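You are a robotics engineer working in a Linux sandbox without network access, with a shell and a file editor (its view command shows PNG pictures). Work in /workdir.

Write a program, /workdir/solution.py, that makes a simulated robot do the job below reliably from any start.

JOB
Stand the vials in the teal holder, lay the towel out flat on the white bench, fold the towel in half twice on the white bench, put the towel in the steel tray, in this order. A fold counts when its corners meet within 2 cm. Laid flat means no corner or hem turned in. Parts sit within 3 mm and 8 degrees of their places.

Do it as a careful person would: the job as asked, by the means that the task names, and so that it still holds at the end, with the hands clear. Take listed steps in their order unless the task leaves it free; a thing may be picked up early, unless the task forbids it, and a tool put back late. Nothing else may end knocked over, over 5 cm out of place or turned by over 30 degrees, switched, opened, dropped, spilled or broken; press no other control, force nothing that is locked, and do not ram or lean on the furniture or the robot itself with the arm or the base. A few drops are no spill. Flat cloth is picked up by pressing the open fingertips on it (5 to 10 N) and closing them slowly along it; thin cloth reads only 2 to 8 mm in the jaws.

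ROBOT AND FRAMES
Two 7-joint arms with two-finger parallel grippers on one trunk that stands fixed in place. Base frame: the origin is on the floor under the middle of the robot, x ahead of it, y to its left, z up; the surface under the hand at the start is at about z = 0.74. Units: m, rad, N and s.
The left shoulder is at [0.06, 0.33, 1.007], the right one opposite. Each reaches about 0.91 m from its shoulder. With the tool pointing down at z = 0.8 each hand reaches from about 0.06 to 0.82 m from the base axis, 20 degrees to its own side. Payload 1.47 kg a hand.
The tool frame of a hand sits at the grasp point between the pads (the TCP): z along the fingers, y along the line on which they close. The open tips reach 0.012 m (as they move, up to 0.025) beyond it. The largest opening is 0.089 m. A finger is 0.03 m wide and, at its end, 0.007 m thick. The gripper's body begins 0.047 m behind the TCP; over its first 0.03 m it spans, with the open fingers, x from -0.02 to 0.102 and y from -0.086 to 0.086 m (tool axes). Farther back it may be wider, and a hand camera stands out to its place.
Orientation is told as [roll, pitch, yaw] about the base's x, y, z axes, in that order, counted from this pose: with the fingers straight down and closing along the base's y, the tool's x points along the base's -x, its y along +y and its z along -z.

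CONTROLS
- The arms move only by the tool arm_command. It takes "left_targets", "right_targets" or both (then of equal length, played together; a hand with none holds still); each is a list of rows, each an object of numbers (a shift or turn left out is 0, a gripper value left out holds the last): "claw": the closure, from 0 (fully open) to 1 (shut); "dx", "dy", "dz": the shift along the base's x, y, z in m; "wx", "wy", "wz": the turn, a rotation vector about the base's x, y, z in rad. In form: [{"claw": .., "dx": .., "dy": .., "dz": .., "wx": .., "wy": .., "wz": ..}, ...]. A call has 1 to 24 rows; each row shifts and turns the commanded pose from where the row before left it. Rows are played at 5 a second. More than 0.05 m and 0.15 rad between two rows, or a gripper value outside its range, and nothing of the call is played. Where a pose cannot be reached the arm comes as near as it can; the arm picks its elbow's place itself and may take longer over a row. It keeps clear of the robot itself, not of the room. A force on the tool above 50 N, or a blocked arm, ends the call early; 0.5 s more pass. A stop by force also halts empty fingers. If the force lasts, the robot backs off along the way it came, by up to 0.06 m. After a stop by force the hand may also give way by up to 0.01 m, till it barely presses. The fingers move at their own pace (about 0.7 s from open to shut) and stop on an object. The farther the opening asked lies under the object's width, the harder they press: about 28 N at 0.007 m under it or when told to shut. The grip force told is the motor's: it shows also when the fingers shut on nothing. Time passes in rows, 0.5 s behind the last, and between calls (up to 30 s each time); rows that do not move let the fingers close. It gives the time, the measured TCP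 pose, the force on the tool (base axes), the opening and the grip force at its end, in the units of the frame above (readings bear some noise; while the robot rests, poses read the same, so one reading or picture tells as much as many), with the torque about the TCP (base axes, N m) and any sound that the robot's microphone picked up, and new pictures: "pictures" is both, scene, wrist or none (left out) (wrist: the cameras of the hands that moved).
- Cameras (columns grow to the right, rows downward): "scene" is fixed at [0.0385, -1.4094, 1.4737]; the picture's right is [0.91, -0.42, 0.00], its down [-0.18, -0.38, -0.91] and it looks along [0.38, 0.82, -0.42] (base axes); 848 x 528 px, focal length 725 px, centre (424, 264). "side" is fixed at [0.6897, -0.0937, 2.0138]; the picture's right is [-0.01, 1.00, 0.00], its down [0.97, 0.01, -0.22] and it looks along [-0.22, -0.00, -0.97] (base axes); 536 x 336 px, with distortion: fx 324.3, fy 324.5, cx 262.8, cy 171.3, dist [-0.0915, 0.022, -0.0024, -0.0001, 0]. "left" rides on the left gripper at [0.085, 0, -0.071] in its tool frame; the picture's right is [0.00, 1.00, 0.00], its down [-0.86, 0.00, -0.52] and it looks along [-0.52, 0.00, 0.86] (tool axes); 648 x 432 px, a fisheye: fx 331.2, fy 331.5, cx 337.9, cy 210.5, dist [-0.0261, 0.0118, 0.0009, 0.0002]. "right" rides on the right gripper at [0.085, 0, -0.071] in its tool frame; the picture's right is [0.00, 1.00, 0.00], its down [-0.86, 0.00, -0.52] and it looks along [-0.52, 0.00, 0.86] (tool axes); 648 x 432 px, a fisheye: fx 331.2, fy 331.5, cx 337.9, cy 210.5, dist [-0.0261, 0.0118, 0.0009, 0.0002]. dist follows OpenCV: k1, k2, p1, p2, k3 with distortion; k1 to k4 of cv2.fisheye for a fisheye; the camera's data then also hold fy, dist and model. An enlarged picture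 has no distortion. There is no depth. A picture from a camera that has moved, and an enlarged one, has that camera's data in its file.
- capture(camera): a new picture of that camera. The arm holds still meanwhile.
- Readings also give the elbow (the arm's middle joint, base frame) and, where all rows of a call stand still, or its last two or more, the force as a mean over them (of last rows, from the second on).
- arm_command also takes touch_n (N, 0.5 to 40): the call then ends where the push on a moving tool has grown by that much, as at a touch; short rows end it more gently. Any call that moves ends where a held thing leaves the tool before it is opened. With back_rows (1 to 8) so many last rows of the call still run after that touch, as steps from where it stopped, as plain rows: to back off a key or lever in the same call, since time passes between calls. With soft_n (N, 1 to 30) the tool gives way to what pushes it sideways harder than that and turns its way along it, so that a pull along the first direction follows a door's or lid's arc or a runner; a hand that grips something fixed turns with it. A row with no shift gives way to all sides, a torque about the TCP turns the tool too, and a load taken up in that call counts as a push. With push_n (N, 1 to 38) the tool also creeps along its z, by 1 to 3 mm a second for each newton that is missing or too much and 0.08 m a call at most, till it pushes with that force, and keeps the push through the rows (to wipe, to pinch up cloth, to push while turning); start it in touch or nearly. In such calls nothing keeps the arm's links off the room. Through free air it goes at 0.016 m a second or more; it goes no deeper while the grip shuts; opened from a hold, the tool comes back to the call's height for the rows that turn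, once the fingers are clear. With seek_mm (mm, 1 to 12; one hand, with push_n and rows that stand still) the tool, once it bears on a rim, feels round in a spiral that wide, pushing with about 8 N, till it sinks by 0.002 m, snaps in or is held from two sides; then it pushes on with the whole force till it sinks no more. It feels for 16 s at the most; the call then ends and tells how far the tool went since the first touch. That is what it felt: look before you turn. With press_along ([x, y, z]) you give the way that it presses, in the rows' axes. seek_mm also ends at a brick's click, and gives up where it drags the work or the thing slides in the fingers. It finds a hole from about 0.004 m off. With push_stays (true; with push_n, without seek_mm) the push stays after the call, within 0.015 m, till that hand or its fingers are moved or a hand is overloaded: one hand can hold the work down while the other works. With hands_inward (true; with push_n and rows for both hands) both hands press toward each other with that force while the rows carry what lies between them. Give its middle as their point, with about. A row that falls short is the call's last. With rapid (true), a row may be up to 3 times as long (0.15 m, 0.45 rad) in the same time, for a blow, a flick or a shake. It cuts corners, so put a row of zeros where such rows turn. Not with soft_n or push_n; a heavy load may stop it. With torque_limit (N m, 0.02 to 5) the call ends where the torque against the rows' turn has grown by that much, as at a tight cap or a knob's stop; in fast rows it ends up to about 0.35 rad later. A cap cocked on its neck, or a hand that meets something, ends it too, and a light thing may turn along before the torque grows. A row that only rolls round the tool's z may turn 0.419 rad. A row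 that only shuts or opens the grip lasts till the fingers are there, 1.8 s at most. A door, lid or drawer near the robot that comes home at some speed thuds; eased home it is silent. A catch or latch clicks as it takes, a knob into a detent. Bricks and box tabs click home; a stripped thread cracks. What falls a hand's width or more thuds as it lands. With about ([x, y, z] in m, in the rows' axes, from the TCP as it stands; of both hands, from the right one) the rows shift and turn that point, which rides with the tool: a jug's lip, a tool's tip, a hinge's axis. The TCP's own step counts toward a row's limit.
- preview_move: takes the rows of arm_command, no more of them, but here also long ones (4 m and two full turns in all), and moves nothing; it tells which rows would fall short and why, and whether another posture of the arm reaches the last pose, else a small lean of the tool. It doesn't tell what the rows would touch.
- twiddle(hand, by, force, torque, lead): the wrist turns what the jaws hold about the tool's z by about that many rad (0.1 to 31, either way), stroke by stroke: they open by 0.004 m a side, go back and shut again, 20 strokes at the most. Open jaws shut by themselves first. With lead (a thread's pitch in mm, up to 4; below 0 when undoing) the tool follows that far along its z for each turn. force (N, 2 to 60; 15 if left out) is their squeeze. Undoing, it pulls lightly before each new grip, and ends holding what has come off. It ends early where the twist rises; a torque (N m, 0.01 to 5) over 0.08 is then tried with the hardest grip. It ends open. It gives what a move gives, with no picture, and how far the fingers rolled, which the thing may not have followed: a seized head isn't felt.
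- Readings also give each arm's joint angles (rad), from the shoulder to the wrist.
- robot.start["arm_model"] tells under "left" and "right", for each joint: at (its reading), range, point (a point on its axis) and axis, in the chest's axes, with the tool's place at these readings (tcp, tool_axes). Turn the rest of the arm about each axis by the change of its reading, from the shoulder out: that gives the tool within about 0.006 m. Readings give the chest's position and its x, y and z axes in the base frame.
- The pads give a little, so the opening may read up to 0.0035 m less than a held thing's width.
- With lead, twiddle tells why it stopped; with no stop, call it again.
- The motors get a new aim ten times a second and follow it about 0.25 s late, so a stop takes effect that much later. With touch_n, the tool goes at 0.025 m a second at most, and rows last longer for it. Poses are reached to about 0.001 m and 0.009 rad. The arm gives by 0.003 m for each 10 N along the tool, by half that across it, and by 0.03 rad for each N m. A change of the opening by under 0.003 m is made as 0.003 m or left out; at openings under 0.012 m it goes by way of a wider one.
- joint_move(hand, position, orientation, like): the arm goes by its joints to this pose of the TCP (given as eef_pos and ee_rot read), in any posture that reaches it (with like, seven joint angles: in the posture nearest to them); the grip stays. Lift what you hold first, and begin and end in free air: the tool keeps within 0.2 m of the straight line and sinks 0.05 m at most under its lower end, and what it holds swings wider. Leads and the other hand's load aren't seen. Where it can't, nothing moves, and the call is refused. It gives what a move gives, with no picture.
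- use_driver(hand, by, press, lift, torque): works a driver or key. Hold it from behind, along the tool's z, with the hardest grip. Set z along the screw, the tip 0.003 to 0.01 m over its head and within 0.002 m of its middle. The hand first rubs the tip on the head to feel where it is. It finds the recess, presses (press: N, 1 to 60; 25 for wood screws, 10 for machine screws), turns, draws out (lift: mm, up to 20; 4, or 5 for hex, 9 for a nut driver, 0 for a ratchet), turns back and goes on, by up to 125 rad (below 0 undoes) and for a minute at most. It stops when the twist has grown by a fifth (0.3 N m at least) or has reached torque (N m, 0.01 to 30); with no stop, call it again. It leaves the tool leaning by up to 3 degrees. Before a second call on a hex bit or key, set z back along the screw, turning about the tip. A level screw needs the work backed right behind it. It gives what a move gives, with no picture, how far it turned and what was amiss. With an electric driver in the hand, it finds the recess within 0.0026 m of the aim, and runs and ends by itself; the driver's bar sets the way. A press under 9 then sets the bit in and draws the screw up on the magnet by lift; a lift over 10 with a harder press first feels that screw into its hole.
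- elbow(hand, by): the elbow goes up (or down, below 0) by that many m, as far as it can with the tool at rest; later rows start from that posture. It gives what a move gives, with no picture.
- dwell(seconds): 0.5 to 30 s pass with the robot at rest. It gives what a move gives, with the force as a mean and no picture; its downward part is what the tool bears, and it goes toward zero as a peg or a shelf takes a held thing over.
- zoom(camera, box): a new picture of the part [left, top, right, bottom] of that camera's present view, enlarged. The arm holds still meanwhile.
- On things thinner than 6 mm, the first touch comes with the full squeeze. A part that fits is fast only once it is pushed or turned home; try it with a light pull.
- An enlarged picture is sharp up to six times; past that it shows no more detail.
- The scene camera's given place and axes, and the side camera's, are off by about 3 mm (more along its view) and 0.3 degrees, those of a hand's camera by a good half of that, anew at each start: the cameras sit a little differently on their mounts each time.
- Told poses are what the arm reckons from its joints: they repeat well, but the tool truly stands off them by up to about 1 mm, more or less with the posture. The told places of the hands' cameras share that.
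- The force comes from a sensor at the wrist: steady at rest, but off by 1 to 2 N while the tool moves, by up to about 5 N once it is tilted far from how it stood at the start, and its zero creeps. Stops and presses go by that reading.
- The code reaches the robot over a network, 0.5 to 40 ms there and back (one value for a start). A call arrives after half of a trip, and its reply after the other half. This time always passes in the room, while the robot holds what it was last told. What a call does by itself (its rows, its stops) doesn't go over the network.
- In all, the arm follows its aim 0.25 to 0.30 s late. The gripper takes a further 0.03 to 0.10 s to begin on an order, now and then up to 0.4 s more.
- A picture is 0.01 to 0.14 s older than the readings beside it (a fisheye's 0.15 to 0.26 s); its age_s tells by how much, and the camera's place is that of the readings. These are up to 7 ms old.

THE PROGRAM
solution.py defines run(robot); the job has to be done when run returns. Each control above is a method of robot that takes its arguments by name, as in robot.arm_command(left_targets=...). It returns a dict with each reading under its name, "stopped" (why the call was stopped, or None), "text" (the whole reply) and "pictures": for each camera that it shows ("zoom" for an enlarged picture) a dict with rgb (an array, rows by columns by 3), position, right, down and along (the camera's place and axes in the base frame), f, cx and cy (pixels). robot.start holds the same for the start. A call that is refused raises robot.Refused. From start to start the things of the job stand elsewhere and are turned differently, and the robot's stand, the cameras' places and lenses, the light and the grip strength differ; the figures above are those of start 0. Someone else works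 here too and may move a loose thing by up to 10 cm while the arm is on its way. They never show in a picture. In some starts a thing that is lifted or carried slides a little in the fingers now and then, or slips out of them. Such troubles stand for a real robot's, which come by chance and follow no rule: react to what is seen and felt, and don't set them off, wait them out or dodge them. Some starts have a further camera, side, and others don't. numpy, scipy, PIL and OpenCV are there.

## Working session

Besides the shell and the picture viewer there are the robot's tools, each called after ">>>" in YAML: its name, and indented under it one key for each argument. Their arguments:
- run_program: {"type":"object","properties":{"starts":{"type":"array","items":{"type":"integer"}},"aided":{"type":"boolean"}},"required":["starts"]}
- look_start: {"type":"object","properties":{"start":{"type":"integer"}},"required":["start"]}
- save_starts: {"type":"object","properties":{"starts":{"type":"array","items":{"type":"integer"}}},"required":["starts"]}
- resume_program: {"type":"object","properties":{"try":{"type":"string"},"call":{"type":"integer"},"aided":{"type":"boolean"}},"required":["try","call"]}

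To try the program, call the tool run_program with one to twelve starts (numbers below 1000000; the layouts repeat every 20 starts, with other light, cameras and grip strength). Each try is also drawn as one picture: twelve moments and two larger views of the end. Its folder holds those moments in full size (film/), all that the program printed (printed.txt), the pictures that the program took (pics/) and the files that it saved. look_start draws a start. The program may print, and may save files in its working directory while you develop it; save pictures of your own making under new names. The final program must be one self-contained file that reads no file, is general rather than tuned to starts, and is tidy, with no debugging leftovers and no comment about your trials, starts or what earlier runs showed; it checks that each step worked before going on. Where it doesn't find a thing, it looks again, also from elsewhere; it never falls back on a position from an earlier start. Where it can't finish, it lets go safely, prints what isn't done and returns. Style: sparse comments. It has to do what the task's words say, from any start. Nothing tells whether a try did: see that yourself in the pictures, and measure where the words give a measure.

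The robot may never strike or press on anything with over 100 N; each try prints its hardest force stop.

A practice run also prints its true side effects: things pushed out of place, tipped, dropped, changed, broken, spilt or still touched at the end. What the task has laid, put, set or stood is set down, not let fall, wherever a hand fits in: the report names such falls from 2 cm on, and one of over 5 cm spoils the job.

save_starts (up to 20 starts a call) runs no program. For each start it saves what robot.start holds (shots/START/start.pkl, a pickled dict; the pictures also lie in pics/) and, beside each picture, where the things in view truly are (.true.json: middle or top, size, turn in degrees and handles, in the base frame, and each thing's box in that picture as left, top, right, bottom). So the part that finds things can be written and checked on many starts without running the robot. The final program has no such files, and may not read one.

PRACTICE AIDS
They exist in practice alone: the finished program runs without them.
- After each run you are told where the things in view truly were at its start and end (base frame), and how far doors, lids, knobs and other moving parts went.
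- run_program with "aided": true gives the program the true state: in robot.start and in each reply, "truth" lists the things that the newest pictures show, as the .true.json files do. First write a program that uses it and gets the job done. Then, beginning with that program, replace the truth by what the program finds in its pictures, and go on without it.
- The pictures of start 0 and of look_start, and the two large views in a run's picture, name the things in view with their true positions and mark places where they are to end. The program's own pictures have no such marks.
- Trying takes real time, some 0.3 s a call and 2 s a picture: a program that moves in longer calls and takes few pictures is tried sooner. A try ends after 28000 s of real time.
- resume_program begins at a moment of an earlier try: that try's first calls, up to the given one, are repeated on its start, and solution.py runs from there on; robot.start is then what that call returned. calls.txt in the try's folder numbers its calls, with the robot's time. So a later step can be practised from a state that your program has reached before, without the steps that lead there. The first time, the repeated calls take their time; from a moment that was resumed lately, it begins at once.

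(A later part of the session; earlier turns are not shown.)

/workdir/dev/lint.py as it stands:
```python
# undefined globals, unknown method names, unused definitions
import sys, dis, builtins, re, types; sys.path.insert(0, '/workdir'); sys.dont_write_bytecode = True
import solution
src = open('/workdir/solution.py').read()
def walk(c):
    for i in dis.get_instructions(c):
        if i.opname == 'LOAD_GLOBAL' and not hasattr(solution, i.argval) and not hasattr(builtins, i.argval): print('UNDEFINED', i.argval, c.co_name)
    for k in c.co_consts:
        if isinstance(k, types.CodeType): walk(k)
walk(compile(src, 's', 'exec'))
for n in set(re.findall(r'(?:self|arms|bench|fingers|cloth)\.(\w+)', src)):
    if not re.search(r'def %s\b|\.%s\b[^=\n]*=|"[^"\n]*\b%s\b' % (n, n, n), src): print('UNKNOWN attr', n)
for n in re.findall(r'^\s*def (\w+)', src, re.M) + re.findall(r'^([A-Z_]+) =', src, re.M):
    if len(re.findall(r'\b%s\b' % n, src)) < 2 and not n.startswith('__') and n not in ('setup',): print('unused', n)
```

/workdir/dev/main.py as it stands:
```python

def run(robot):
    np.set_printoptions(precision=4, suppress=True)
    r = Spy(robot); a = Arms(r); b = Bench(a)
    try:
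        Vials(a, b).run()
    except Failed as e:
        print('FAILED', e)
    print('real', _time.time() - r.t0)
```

```bash
cd /workdir && R=$(ls runs | tail -1 | cut -c1-3); python3 dev/sum.py runs/${R}_* ; python3 dev/packs.py runs/${R}_*; python3 dev/pinch2.py runs/${R}_*
```

```text
280: 0.23/m9 |spread diag w2.0,2.4 0.53/m99 hem w2.7,2.7 0.95/m5 |once w2.4,2.4 0.49/m4/D4 |again w2.7,2.0 0.26/m11/D25 |stow w10.9,10.0 0.28/m28/D122 FAILED the towel did not come  1052s
281: 0.23/m11 |spread diag w2.8,0.0 lost@60 w2.8,0.0 w2.8,2.8 0.40/m11 hem w1.9,2.8 0.89/m14 hem w3.1,2.8 0.92/m16 hem w3.7,2.8 0.91/m6 hem w2.8,2.8 0.95/m6 hem w2.5,2.8 0.96/m5 |once w2.8,2.5 0.49/m8/D9 |again w2.8,2.8 0.25/m15/D69 FAILED the towel did not come  1376s
282: 0.23/m11 |spread diag w3.2,2.4 0.56/m61 hem w2.8,2.8 0.97/m10 |once w2.8,2.8 0.50/m11/D12 |again w4.8,2.4 0.27/m14/D39 FAILED the towel did not come  822s
284: 0.23/m10 |spread diag w2.0,2.0 0.53/m36 0.53/m35 hem w2.9,2.9 0.95/m3 |once w2.9,2.9 0.49/m4/D3 |again w2.0,2.9 0.27/m22/D29 |stow w2.0,2.9 w4.3,2.9 w4.3,2.3 0.26/m17/D164 FAILED the towel did not come  1137s
285: 0.23/m10 |spread diag w2.4,2.0 0.57/m71 hem w2.7,2.0 0.98/m7 |once w2.7,2.4 0.49/m17/D41 FAILED the towel did not come  594s
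286: 0.23/m9 |spread diag w2.7,1.5 0.53/m68 hem w2.7,2.7 0.95/m4 |once w2.7,2.7 0.49/m3/D3 |again w3.4,3.0 0.26/m12/D20 |stow w2.7,2.3 w2.3,3.0 w2.7,3.0 0.28/m33/D129 FAILED the towel did not come  1111s
287: 0.23/m12 |spread diag w10.8,1.6 0.55/m109 hem w2.9,2.9 0.97/m6 |once w2.4,2.9 0.49/m3/D3 |again w4.3,2.4 0.26/m10/D22 |stow lost@139 w3.2,0.0 w3.2,1.9 w3.2,1.9 0.26/m32/D85 FAILED the towel did not come  1220s
291: 0.24/m15 |spread diag w1.5,2.3 0.55/m98 0.55/m112 hem w2.3,2.7 0.98/m12 hem w2.7,1.9 0.98/m9 |once w2.3,2.7 0.50/m6/D9 |again w3.0,3.4 0.27/m15/D45 |stow w1.9,3.4 w3.0,3.4 0.26/m21/D46 DONE 1241s
295: 0.23/m18 |spread diag w3.2,2.8 0.57/m47 0.57/m61 hem w2.8,2.0 0.95/m10 |once w0.0,2.8 w2.8,2.8 0.49/m9/D20 |again w4.8,2.8 0.26/m14/D114 FAILED the towel did not come  891s
299: 0.24/m18 |spread diag w3.2,2.4 0.57/m69 0.56/m77 hem w2.7,2.7 0.95/m9 |once w2.7,2.7 0.49/m4/D3 |again w4.8,4.4 0.26/m12/D21 |stow lost@144 w4.8,0.0 w4.8,3.2 0.26/m28/D75 FAILED the towel did not come  1272s
303: 0.23/m11 |spread diag w3.1,2.0 0.56/m68 hem w2.7,3.1 0.96/m8 |once w3.1,2.7 0.49/m7/D7 |again w3.1,3.9 0.25/m8/D30 |stow w10.1,3.9 0.25/m14/D119 DONE 1080s
308: lost@31 FAILED the vials would not all 184s
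037:280 again w 2.7,2.0 sides [180 178 190 180] rag 10 miss 11 D 25 [[-12,2,4,6],[-1,-15,10,6],[0,0,0,1]]
037:280 stow w 10.9,10.0 sides [196 184 222 182] rag 28 miss 28 D 122 [[-6,-20,-10,36],[70,-46,-52,27],[8,0,0,0]]
037:281 again w 2.8,2.8 sides [192 189 175 165] rag 31 miss 15 D 69 [[-40,14,18,9],[29,-14,-7,-9],[3,0,6,7]]
037:282 again w 4.8,2.4 sides [182 176 200 187] rag 6 miss 14 D 39 [[-16,4,8,4],[19,5,-9,-15],[7,11,0,11]]
037:284 again w 2.0,2.9 sides [180 189 198 185] rag 8 miss 22 D 29 [[-3,10,6,-14],[2,5,6,-12],[1,0,3,1]]
037:284 stow w 4.3,2.3 sides [178 174 198 188] rag 23 miss 17 D 164 [[19,-17,13,-16],[-52,60,76,-85],[7,0,0,0]]
037:286 again w 3.4,3.0 sides [182 183 186 181] rag 2 miss 12 D 20 [[-6,0,6,2],[9,1,-2,-9],[2,1,0,3]]
037:286 stow w 2.7,3.0 sides [191 191 216 176] rag 30 miss 33 D 129 [[8,-44,4,32],[68,-50,-40,22],[10,0,0,0]]
037:287 again w 4.3,2.4 sides [174 177 198 185] rag 3 miss 10 D 22 [[-8,4,4,0],[11,5,-8,-9],[0,2,0,2]]
037:287 stow w 3.2,1.9 sides [196 139 214 205] rag 29 miss 32 D 85 [[-6,2,6,-2],[44,30,-40,-34],[6,0,15,14]]
037:291 again w 3.0,3.4 sides [185 182 186 190] rag 12 miss 15 D 45 [[-25,4,15,6],[16,-4,-4,-8],[11,0,11,17]]
037:291 stow w 3.0,3.4 sides [194 182 183 182] rag 11 miss 21 D 46 [[-20,0,20,0],[13,-3,-8,-3],[12,0,6,18]]
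037:295 again w 4.8,2.8 sides [176 171 211 186] rag 18 miss 14 D 114 [[4,-40,37,-1],[-32,40,50,-57],[0,4,9,17]]
037:299 again w 4.8,4.4 sides [181 181 192 183] rag 4 miss 12 D 21 [[-6,0,4,2],[9,5,-5,-9],[6,8,0,2]]
037:299 stow w 4.8,3.2 sides [209 136 214 204] rag 31 miss 28 D 75 [[-3,3,3,-2],[37,36,-34,-38],[3,5,0,3]]
037:303 again w 3.1,3.9 sides [178 176 183 182] rag 8 miss 8 D 30 [[-18,4,8,6],[7,-1,-1,-6],[3,0,9,14]]
037:303 stow w 10.1,3.9 sides [179 179 181 181] rag 12 miss 14 D 119 [[-1,-30,3,28],[60,-44,-59,42],[3,0,0,7]]
037:280 n109 L aim-top +1 aim-bot +2 inset top 2 bot 5 open [12.8, 3.2, 2.7] closed [2.4, 2.0]
037:281 n193 L aim-top -3 aim-bot +1 inset top 3 bot 3 open [14.3, 5.9, 2.8] closed [3.1, 2.8]
037:282 n108 L aim-top -2 aim-bot -3 inset top 10 bot 10 open [15.2, 4.8, 4.8] closed [2.4, 2.4]
037:284 n109 R aim-top +4 aim-bot +6 inset top 2 bot 4 open [15.1, 6.7, 2.9] closed [4.3, 2.0]
037:286 n106 L aim-top -1 aim-bot -0 inset top 3 bot 5 open [14.4, 4.6, 3.4] closed [6.5, 3.0]
037:287 n110 L aim-top -1 aim-bot +0 inset top 1 bot 3 open [15.1, 7.6, 4.3] closed [6.7, 2.4]
037:291 n133 L aim-top -4 aim-bot -9 inset top 5 bot 5 open [15.6, 6.8, 3.0] closed [4.6, 3.4]
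037:295 n119 R aim-top +8 aim-bot +6 inset top 3 bot 6 open [14.0, 6.4, 2.8] closed [4.8, 4.8]
037:299 n116 L aim-top -1 aim-bot -1 inset top 4 bot 7 open [13.2, 4.8, 4.8] closed [5.2, 4.4]
037:303 n109 L aim-top -2 aim-bot -0 inset top 6 bot 6 open [14.0, 5.1, 3.1] closed [3.9, 3.9]
```

```bash
cd /workdir && wc -l src/*.py && cat src/f_towel.py
```

```text
  280 src/a_core.py
   92 src/b_view.py
  202 src/c_find.py
  170 src/e_job.py
  419 src/f_towel.py
 1163 total


# width: the jaws' opening; bite: from the edge that they close across to the inner finger; tilt: lowers the outer
# finger to the bench; inset: from the outline to the middle of the fingers; least: the thinnest good hold
Pinch = namedtuple("Pinch", "width bite tilt inset press least")
TIP = Pinch(0.04, 0.0, 0.0, 0.016, 6.5, 0.0009)
TUFT = Pinch(0.038, 0.0, 0.0, 0.05, 6.5, 0.0009)
HEM = Pinch(0.036, 0.032, 0.02, 0.013, 8.0, 0.0009)
RIDGE = Pinch(0.04, 0.0, 0.0, 0.013, 8.0, 0.0009)
DOUBLE_RIDGE = Pinch(0.046, 0.0, 0.0, 0.03, 10.0, 0.0009)
CREASE = Pinch(0.034, 0.021, 0.14, 0.016, 7.0, 0.003)
Grip = namedtuple("Grip", "point out outer pinch")
Grip.__doc__ = "The jaws close along out, near a point of the outline that faces outer."


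def between_fingers(grip):
    pinch = grip.pinch
    return grip.point - pinch.inset * grip.outer + (pinch.width / 2 - pinch.bite if pinch.bite else 0) * grip.out


def deeper(grip):
    return grip._replace(point=grip.point - 0.005 * (grip.outer + bool(grip.pinch.bite) * grip.out))


def line_grips(ends, out, pinch):
    """Grips for the two ends of a line, given by hand."""
    axis = unit(ends["left"] - ends["right"])
    out = across(axis) * np.sign(across(axis) @ out)
    return {hand: Grip(ends[hand], out, SIDE[hand] * axis, pinch) for hand in HANDS}


def corner_grip(corner, pinch):
    return Grip(corner.p, across(corner.out), corner.out, pinch)


def by_hand(pair, key=lambda p: p[1]):
    return dict(zip(HANDS, sorted(pair, key=key, reverse=True)))


class Hold:
    """Poses for two hands that hold the towel between them and turn it till they stand on an axis."""

    def __init__(self, arms, axis):
        left, right = (arms.tips(hand)[:2] for hand in HANDS)
        self.middle, self.apart, self.heading = (left + right) / 2, norm(left - right), heading(left - right)
        self.turn = wrap(heading(axis) - self.heading)
        self.yaws = {hand: arms.aim[hand].yaw for hand in HANDS}

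    def poses(self, xy, z, share=1.0, lean=UPRIGHT):
        poses = {}
        for hand in HANDS:
            point = at(xy + SIDE[hand] * self.apart / 2 * along(self.heading + share * self.turn), z)
            yaw = within_wrist(hand, point, self.yaws[hand] + share * self.turn)
            poses[hand] = tips_at(point, yaw, lean_to_reach(hand, point, lean))
        return poses

    def trailing(self, tail, way, z, lean):
        """Lays half a towel's length down along a way so that it ends at tail; every layer is dragged all the while."""
        knots = ((-0.035, HANGING + 0.012), (-0.028, HANGING), (0.015, HANGING - 0.012), (0.07, HANGING - 0.042),
                 (0.13, 0.06), (HANGING - 0.012, 0.016), (HANGING, 0.009))
        return [self.poses(tail + shift * way, z + height, lean=-lean * way * (1 - height / knots[0][1]))
                for shift, height in knots]


class Fingers:
    """Pinches cloth up and lets it go."""

    def __init__(self, arms):
        self.arms = arms

    def holding(self):
        return [hand for hand in HANDS if TIP.least < self.arms.width(hand) < 0.0125]

    def choose_yaws(self, grips, axis):
        """Yaws that keep the cameras out of the other hand's way and the wrists in range, also once on the axis."""
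        points = np.array([grip.point for grip in grips.values()])
        turn = wrap(heading(axis) - heading(points[0] - points[1])) if len(points) == 2 else 0.0

        def cost(yaws):
            total, bodies = 0.0, []
            for (hand, grip), yaw in zip(grips.items(), yaws):
                later = points.mean(0) + turned(grip.point - points.mean(0), turn)
                total += abs(yaw - self.arms.aim[hand].yaw) + 20 * (abs(wrist_turn(hand, grip.point, yaw) - np.pi) > 2.8)
                total += 10 * (abs(wrist_turn(hand, later, yaw + turn) - np.pi) > 2.6)
                bodies.append(between_fingers(grip) - np.linspace(0, 0.06, 4)[:, None] * along(yaw))
            if len(bodies) == 2:
                total += 1000 * max(0.0, 0.115 - np.linalg.norm(bodies[0][:, None] - bodies[1], axis=2).min())
            return total

        options = [[yaw_for(hand, grip.point, s * grip.outer) for s in (1, -1)] for hand, grip in grips.items()]
        return dict(zip(grips, min(itertools.product(*options), key=cost)))

    @staticmethod
    def over(hand, grip, yaw, height):
        point = between_fingers(grip)
        outward = grip.outer * np.sign(grip.outer @ along(azimuth(hand, point)))
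        for angle in np.arange(0.0, 0.4, 0.02):
            lean = angle * outward - grip.pinch.tilt * grip.out
            if stretch(hand, tips_at(at(point, BENCH_Z), yaw, lean)) < STRETCH_LIMIT:
                break
        return tips_over(point, height, yaw, lean, grip.pinch.width)

    def refined(self, hand, grip):
        view = self.arms.look(hand)
        if grip.pinch in (TIP, TUFT):
            point = find_tip(view, grip.point, grip.outer)
        elif grip.pinch.bite:
            point = find_corner(view, grip.point, grip.out, grip.outer)
        else:
            point = find_middle(view, grip.point, grip.outer)
        print('take', hand, grip.point, point, round(self.arms.aim[hand].yaw, 2), self.arms.aim[hand].lean)
        return None if point is None else grip._replace(point=point)

    def close(self, grips):
        """Presses the open fingertips on the cloth and closes them slowly along it."""
        arms = self.arms
        for _ in range(4):
            excess = {hand: arms.force(hand)[2] - grip.pinch.press for hand, grip in grips.items()}
            if max(map(abs, excess.values())) < 1.5:
                break
            arms.go({hand: arms.shifted(hand, excess[hand] * 0.0005 * UP) for hand in grips})
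        for share in (0.62, 0.32, 0.0, 0.0):
            if arms.go({hand: arms.shifted(hand, width=share * grip.pinch.width) for hand, grip in grips.items()}) and not share:
                break

    def lift(self, hands, *heights):
        arms = self.arms
        arms.sync(hands)
        floors = {hand: at(arms.aim[hand].p, BENCH_Z + (arms.position(hand) - arms.tips(hand))[2]) for hand in hands}
        arms.go({hand: [arms.aim[hand]._replace(p=floors[hand] + height * UP) for height in heights] for hand in hands}, step=0.01)

    def take(self, grips, axis=LEFTWARD):
        """Pinches the towel after a close look and lifts it a little; a hand with a poor hold tries again."""
        arms, hands = self.arms, list(grips)
        yaws = self.choose_yaws(grips, axis)

        def descend(*heights):
            return arms.go({hand: [self.over(hand, grip, yaws[hand], h) for h in heights] for hand, grip in grips.items()})

        arms.roll(yaws)
        if not descend(0.14, 0.085, 0.085):
            return False
        grips = {hand: self.refined(hand, grip) for hand, grip in grips.items()}
        arms.sync(hands)
        if not all(grips.values()) or not descend(0.05, 0.02, 0.009, 0.004, -0.0007):
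            return False
        for last in (False, False, True):
            self.close(grips)
            self.lift(hands, *[0.0045] * 5, 0.035)
            peek(self, 'lifted'); print('widths', [arms.width(h) for h in hands])
            grips = {hand: deeper(grip) for hand, grip in grips.items() if arms.width(hand) < grip.pinch.least}
            if self.holding() == hands and (last or not grips):
                return True
            self.lift(hands, 0.008)
            if last or not grips or not descend(0.008, 0.008, 0.004, -0.0007):
                break
        self.let_go(hands, 0.03)
        return False

    def draw_taut(self, hold, xy, z, apart):
        hold.apart = max(hold.apart, apart)
        self.arms.go(hold.poses(xy, z), step=0.003, touch_n=2.5)
        hold.apart = norm(self.arms.tips("left") - self.arms.tips("right")) - 0.001
        print('apart', hold.apart, self.arms.force('left'), self.arms.force('right'), self.arms.width('left'), self.arms.width('right'))
        peek(self, 'hang')
        return len(self.holding()) == 2

    def carry(self, steps, step):
        """Plays poses for both hands; tells whether both still hold the towel at the last of them."""
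        for _ in range(3):
            if self.arms.go({hand: [poses[hand] for poses in steps] for hand in HANDS}, step) or len(self.holding()) < 2:
                break
            offsets = [norm(poses["left"].p - self.arms.position("left")) for poses in steps]
            steps = steps[min(np.argmin(offsets) + 1, len(steps) - 1):]
        return len(self.holding()) == 2 and all(norm(steps[-1][hand].p - self.arms.position(hand)) < 0.015 for hand in HANDS)

    def let_go(self, hands, width):
        arms = self.arms
        peek(self, 'release')
        arms.go({hand: [arms.shifted(hand, width=width)] + [arms.shifted(hand, z * UP) for z in (0.0, 0.008, 0.02, 0.11)]
                 for hand in hands})


class Towel:
    """Spreads the towel, folds it twice and lays it in the tray; begins anew if a step spoils it."""

    def __init__(self, arms, bench):
        self.arms, self.bench, self.fingers = arms, bench, Fingers(arms)
        self.clutter = find_clutter(bench.views)
        self.cloth = find_towel(bench.views)
        self.shunned = []
        self.held_hem = AHEAD
        self.steps_done = 0

    def run(self):
        self.look()
        for attempt in range(4):
            if attempt:
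                self.steps_done = 0
                self.shake_out()
            for step in (self.spread, self.fold_once, self.fold_again, self.stow):
                print('==', step.__name__)
                if not step() or (not attempt and VARIANT == self.steps_done):
                    break
                self.steps_done += 1
            else:
                return
            if ONCE: break
        raise Failed("the towel did not come to lie as it should")

    def look(self, near=None, z=CLOTH_Z):
        if near is None:
            near = self.cloth.box.centre if self.cloth else np.array([0.5, 0.0])
        for shift in (0.0, 0.0, 0.25, -0.25):
            poses = {}
            for hand in HANDS:
                side = SIDE[hand] * LEFTWARD
                offset = np.array([max(near[0], 0.36), np.clip(near[1] + shift, -0.3, 0.3)]) + 0.15 * side - shoulder(hand)[:2]
                p = at(shoulder(hand)[:2] + min(norm(offset), 0.56) * unit(offset), LOOK_Z)
                poses[hand] = Pose(p, yaw_for(hand, p, side), UPRIGHT, 0.016)
            self.arms.park(poses)
            views = [self.arms.look(hand) for hand in HANDS]
            self.bench.note_holder(views)
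            self.cloth = c = find_towel(views, z)
            if c: print('cloth share %.3f whole %d ragged %.3f' % (c.share, c.whole, c.ragged), 'sides', c.sides.round(3), 'missing', c.missing.round(3), 'quad', c.quad.round(3).tolist())
            note(self)
            if self.cloth and self.cloth.whole:
                return
            if self.cloth:
                near = self.cloth.box.centre
        if not self.cloth:
            raise Failed("the towel is nowhere to be seen")

    def clearance(self):
        """For each point of the plan, half the side of the largest free square round it."""
        blocked = self.clutter.copy()
        for box in filter(None, (self.bench.tray, self.bench.holder, self.bench.rack)):
            blocked |= box.gap(PLAN) < 0
        return cv2.distanceTransform(np.uint8(~blocked), cv2.DIST_C, 3) * CELL

    def free_spot(self):
        score = 4 * np.minimum(self.clearance() - TOWEL / 2, 0.045) - np.linalg.norm(PLAN - [0.5, 0.0], axis=2)
        return PLAN.reshape(-1, 2)[score.argmax()]

    def gap(self, xy):
        """How far a point is from the rims of the tray, the holder and the rack."""
        return min(abs(box.gap(xy)) for box in filter(None, (self.bench.tray, self.bench.holder, self.bench.rack)))

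    def free_corners(self):
        """The outline's corners that fingers can get down to."""
        return [c for c in self.cloth.corners() if self.gap(c.p - 0.02 * c.out) > 0.03]

    def spread(self):
        vain = 0
        for _ in range(CYCLES):
            share, corners = self.cloth.share, self.choose_corners()
            if corners and vain < 2:
                self.hang_and_lay(corners)
                vain = vain + 1 if self.cloth.share < min(share + 0.1, 0.8) else 0
            else:
                self.shake_out()
                vain = 0
            if self.lies_flat(0.945, 0.0105) or share > 0.9 and self.lies_flat(0.93, 0.014):
                return True
        return False

    def lies_flat(self, share, missing):
        return self.cloth.misfit(TOWEL, TOWEL) < 0.025 and self.cloth.missing.max() < missing and self.cloth.share > share

    def is_hem(self, a, b):
        v = Box(a.p, unit(b.p - a.p), None).local(self.cloth.outline)[:, 1]
        return 0.7 < norm(a.p - b.p) / TOWEL < 1.05 and min(v.max(), -v.min()) < 0.025

    def choose_corners(self):
        """Two points of the outline that are likely to be corners of the towel, best the ends of one hem."""
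        def merit(pair):
            a, b = pair.values()
            blunt = sum(max(0.0, c.angle - 1.7) for c in (a, b))
            shunned = sum(nearest(self.shunned, c.p, 0.05) is not None for c in (a, b))
            far = sum(max(0.0, norm(c.p - shoulder(hand)[:2]) - 0.71) for hand, c in pair.items())
            abreast = abs(unit(a.p - b.p)[1])
            return 1.5 * self.is_hem(a, b) + 6 * min(norm(a.p - b.p), 0.34) - 2 * blunt - 0.3 * shunned - 15 * far + abreast

        print('corners', [(c.p.round(3).tolist(), round(c.angle, 2)) for c in self.cloth.corners()])
        pairs = [by_hand(pair, lambda c: c.p[1]) for pair in itertools.combinations(self.free_corners(), 2)
                 if norm(pair[0].p - pair[1].p) > 0.2]
        return max(pairs, key=merit, default=None)

    def hang_and_lay(self, corners):
        """Hangs the towel between the hands, draws it taut and trails it out on the bench."""
        arms, fingers, spot = self.arms, self.fingers, self.free_spot()
        ends, hem = {hand: c.p for hand, c in corners.items()}, self.is_hem(*corners.values())
        print('spot', spot, 'pair', ends, hem); print('NOTE', 'hem' if hem else 'diag')
        inward = self.cloth.outline.mean(0) - ends["left"]
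        grips = {hand: grip if hem and 1.3 < corners[hand].angle < 1.85 else corner_grip(corners[hand], TIP)
                 for hand, grip in line_grips(ends, -inward, HEM).items()}
        self.shunned = list(ends.values())
        if not fingers.take(grips):
            return self.look()
        hold = Hold(arms, LEFTWARD)
        way = AHEAD * np.sign(inward @ across(ends["left"] - ends["right"])) if hem else AHEAD
        top, start = BENCH_Z + TOWEL + 0.005, spot - (TOWEL / 2 + 0.03) * way
        up = [hold.poses(hold.middle, BENCH_Z + 0.06, 0.0), hold.poses((hold.middle + spot) / 2, BENCH_Z + 0.24, 0.5),
              hold.poses(spot - 0.05 * AHEAD, top)]
        if fingers.carry(up, 0.035) and fingers.draw_taut(hold, spot - 0.05 * AHEAD, top, TOWEL - 0.022 if hem else 0.43):
            end = spot + (TOWEL / 2 - 0.02) * way if hold.apart < TOWEL else self.room_for(spot + 0.13 * way, hold.apart)
            knots = ((0.0, top - BENCH_Z), (0.4, 0.2), (0.8, 0.05), (0.93, 0.018), (1.0, 0.006))
            if fingers.carry([hold.poses(start + t * (end - start), BENCH_Z + height) for t, height in knots], 0.03):
                self.shunned = [arms.tips(hand)[:2] for hand in HANDS]
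                self.held_hem = way
                fingers.let_go(HANDS, 0.045)
        self.put_down()
        self.look(spot)

    def room_for(self, middle, apart):
        """Shifts a place for both hands sideways till each has room."""
        room = self.clearance()
        shifts = np.linspace(-0.1, 0.1, 21)[:, None] * LEFTWARD
        gaps = np.minimum(*(on_plan(room, middle + shifts + s * apart / 2 * LEFTWARD) for s in (1, -1)))
        return middle + shifts[np.argmax(np.minimum(gaps, 0.08) - 0.1 * abs(shifts[:, 1]))]

    def shake_out(self):
        """Lifts the towel by a tuft of its top layer, so that it falls open and shows other corners."""
        def cost(choice):
            hand, corner = choice
            return abs(corner.angle - np.pi / 2) + 3 * abs(norm(corner.p - shoulder(hand)[:2]) - 0.58)

        print('NOTE shake')
        choices = [(min(HANDS, key=lambda hand: norm(c.p - shoulder(hand)[:2])), c) for c in self.free_corners()]
        if not choices:
            raise Failed("the towel offers no hold")
        hand, corner = min(choices, key=cost)
        self.bench.stand_aside(OTHER[hand])
        self.fingers.take({hand: corner_grip(corner, TUFT)})
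        self.put_down()
        self.look()

    def put_down(self):
        """If a hand still holds the towel, trails it across the free spot and lets go."""
        arms, spot = self.arms, self.free_spot()
        if not self.fingers.holding():
            return
        hand = self.fingers.holding()[-1]
        arms.go({OTHER[hand]: arms.shifted(OTHER[hand], width=0.04)})
        self.bench.stand_aside(OTHER[hand])
        way, first = unit([1.0, SIDE[hand]]), arms.tips(hand)
        points = [at(first + 0.3 * (at(spot, 0) - first), BENCH_Z + 0.4)]
        points += [at(spot + shift * way, BENCH_Z + height) for shift, height in ((-0.05, 0.52), (-0.2, 0.48), (0.16, 0.06), (0.21, 0.012))]
        for point in points:
            arms.go({hand: tips_at(point, within_wrist(hand, point, arms.aim[hand].yaw), lean_to_reach(hand, point))}, 0.035)
        self.cloth, self.shunned = None, [arms.tips(hand)[:2]]
        self.fingers.let_go([hand], 0.045)

    def pinch_up(self, size, grips, axis=LEFTWARD):
        """Takes the towel by these grips while it is a rectangle of about that size."""
        for _ in range(4):
            if self.cloth.misfit(*size) > 0.035:
                break
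            if self.fingers.take(grips(), axis):
                return True
            self.look()
        return False

    def fold(self, size, pinch, spot, axis, way, wrinkled):
        """Lifts the towel by its middle line, so that the halves hang together, turns that line to an axis and lays it down."""
        def middle(a, b):
            return (a + b) / 2 + 0.45 * max(0.0, TOWEL - norm(a - b)) * wrinkled

        def grips():
            return line_grips({hand: middle(*self.cloth.edge(SIDE[hand] * LEFTWARD)) for hand in HANDS}, AHEAD, pinch)

        if not self.pinch_up(size, grips, axis):
            return False
        hold, top = Hold(self.arms, axis), BENCH_Z + HANGING + 0.03
        up = [hold.poses(hold.middle + t * (spot - hold.middle), top, t) for t in np.linspace(0, 1, 7)]
        if self.fingers.carry(up, 0.02) and self.fingers.draw_taut(hold, spot, top, size[1] - 2 * pinch.inset):
            if self.fingers.carry(hold.trailing(spot - TOWEL / 4 * way, way, BENCH_Z, 0.45), 0.015):
                self.fingers.let_go(HANDS, 0.018)
        self.put_down()
        self.look(spot)
        peek(self, 'lying')
        return self.cloth.misfit(size[0] / 2, size[1]) < FOLD_SLACK

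    def fold_once(self):
        """A hem that was held keeps a curl and would tuck under if it led, so it is made to trail."""
        spot = self.free_spot()
        side = 1.0 if spot[1] > -0.02 else -1.0
        way = side * across(self.held_hem)
        spot = spot + np.clip(0.02 * side + 0.025 * way[1] - spot[1], -0.07, 0.07) * LEFTWARD
        return self.fold((TOWEL, TOWEL), RIDGE, spot, side * AHEAD, way, self.held_hem)

    def fold_again(self):
        return self.fold((TOWEL, TOWEL / 2), DOUBLE_RIDGE, self.free_spot(), LEFTWARD, -AHEAD, np.zeros(2))

    def stow(self):
        """Carries the towel by the ends of its last crease and trails it into the tray."""
        arms, bench, fingers = self.arms, self.bench, self.fingers
        size, top = (TOWEL / 2, TOWEL / 2), TRAY_RIM_Z + HANGING + 0.035
        if not self.pinch_up(size, lambda: line_grips(by_hand(self.cloth.edge(-AHEAD)), -AHEAD, CREASE)):
            return False
        hold = Hold(arms, LEFTWARD)
        steps = [hold.poses(hold.middle + 0.02 * AHEAD, BENCH_Z + 0.09, 0.0), hold.poses(hold.middle + 0.08 * AHEAD, top, 0.0)]
        for _ in range(3):
            tray = bench.tray
            ahead = along(wrap(heading(tray.axis), np.pi / 2))
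            hold = Hold(arms, across(ahead))
            if not fingers.carry(steps + [hold.poses((hold.middle + tray.centre) / 2, top, 0.5), hold.poses(tray.centre, top)], 0.025):
                break
            peek(self, 'hang')
            print('tray seen', bench.note_holder([arms.look("right")]), tray.centre, bench.tray.centre)
            steps = []
            if norm(bench.tray.centre - tray.centre) < 0.012:
                if fingers.carry(hold.trailing(tray.centre + (TOWEL / 4 - 0.008) * ahead, -ahead, TRAY_FLOOR_Z, 0.25), 0.015):
                    fingers.let_go(HANDS, 0.018)
                break
        self.put_down()
        self.look(bench.tray.centre, TRAY_FLOOR_Z + 0.004)
        peek(self, 'lying')
        return self.cloth.misfit(*size) < FOLD_SLACK and bench.tray.gap(self.cloth.quad).max() < 0
```

```bash
cd /workdir; ls; ls dev; cat dev/build.sh
```

```text
dev
pics
runs
shots
solution.py
src
start0
view
base0.py
build.sh
dbg.py
ears.py
ed.py
exp.py
f_towel_v1.txt
f_towel_v2.txt
lib.py
lint.py
log.sh
main.py
main_all.py
main_towel.py
mock.py
packs.py
pinch2.py
sheet.py
show.sh
story.py
sum.py
x1.py
x2.py
x3.py
xp.sh
zooms.sh
#!/bin/bash
# build.sh [main file]  -> solution.py with the logging wrapper
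cd /workdir; cat src/[a-y]_*.py dev/dbg.py ${1:-dev/main.py} > solution.py; python3 dev/lint.py
```

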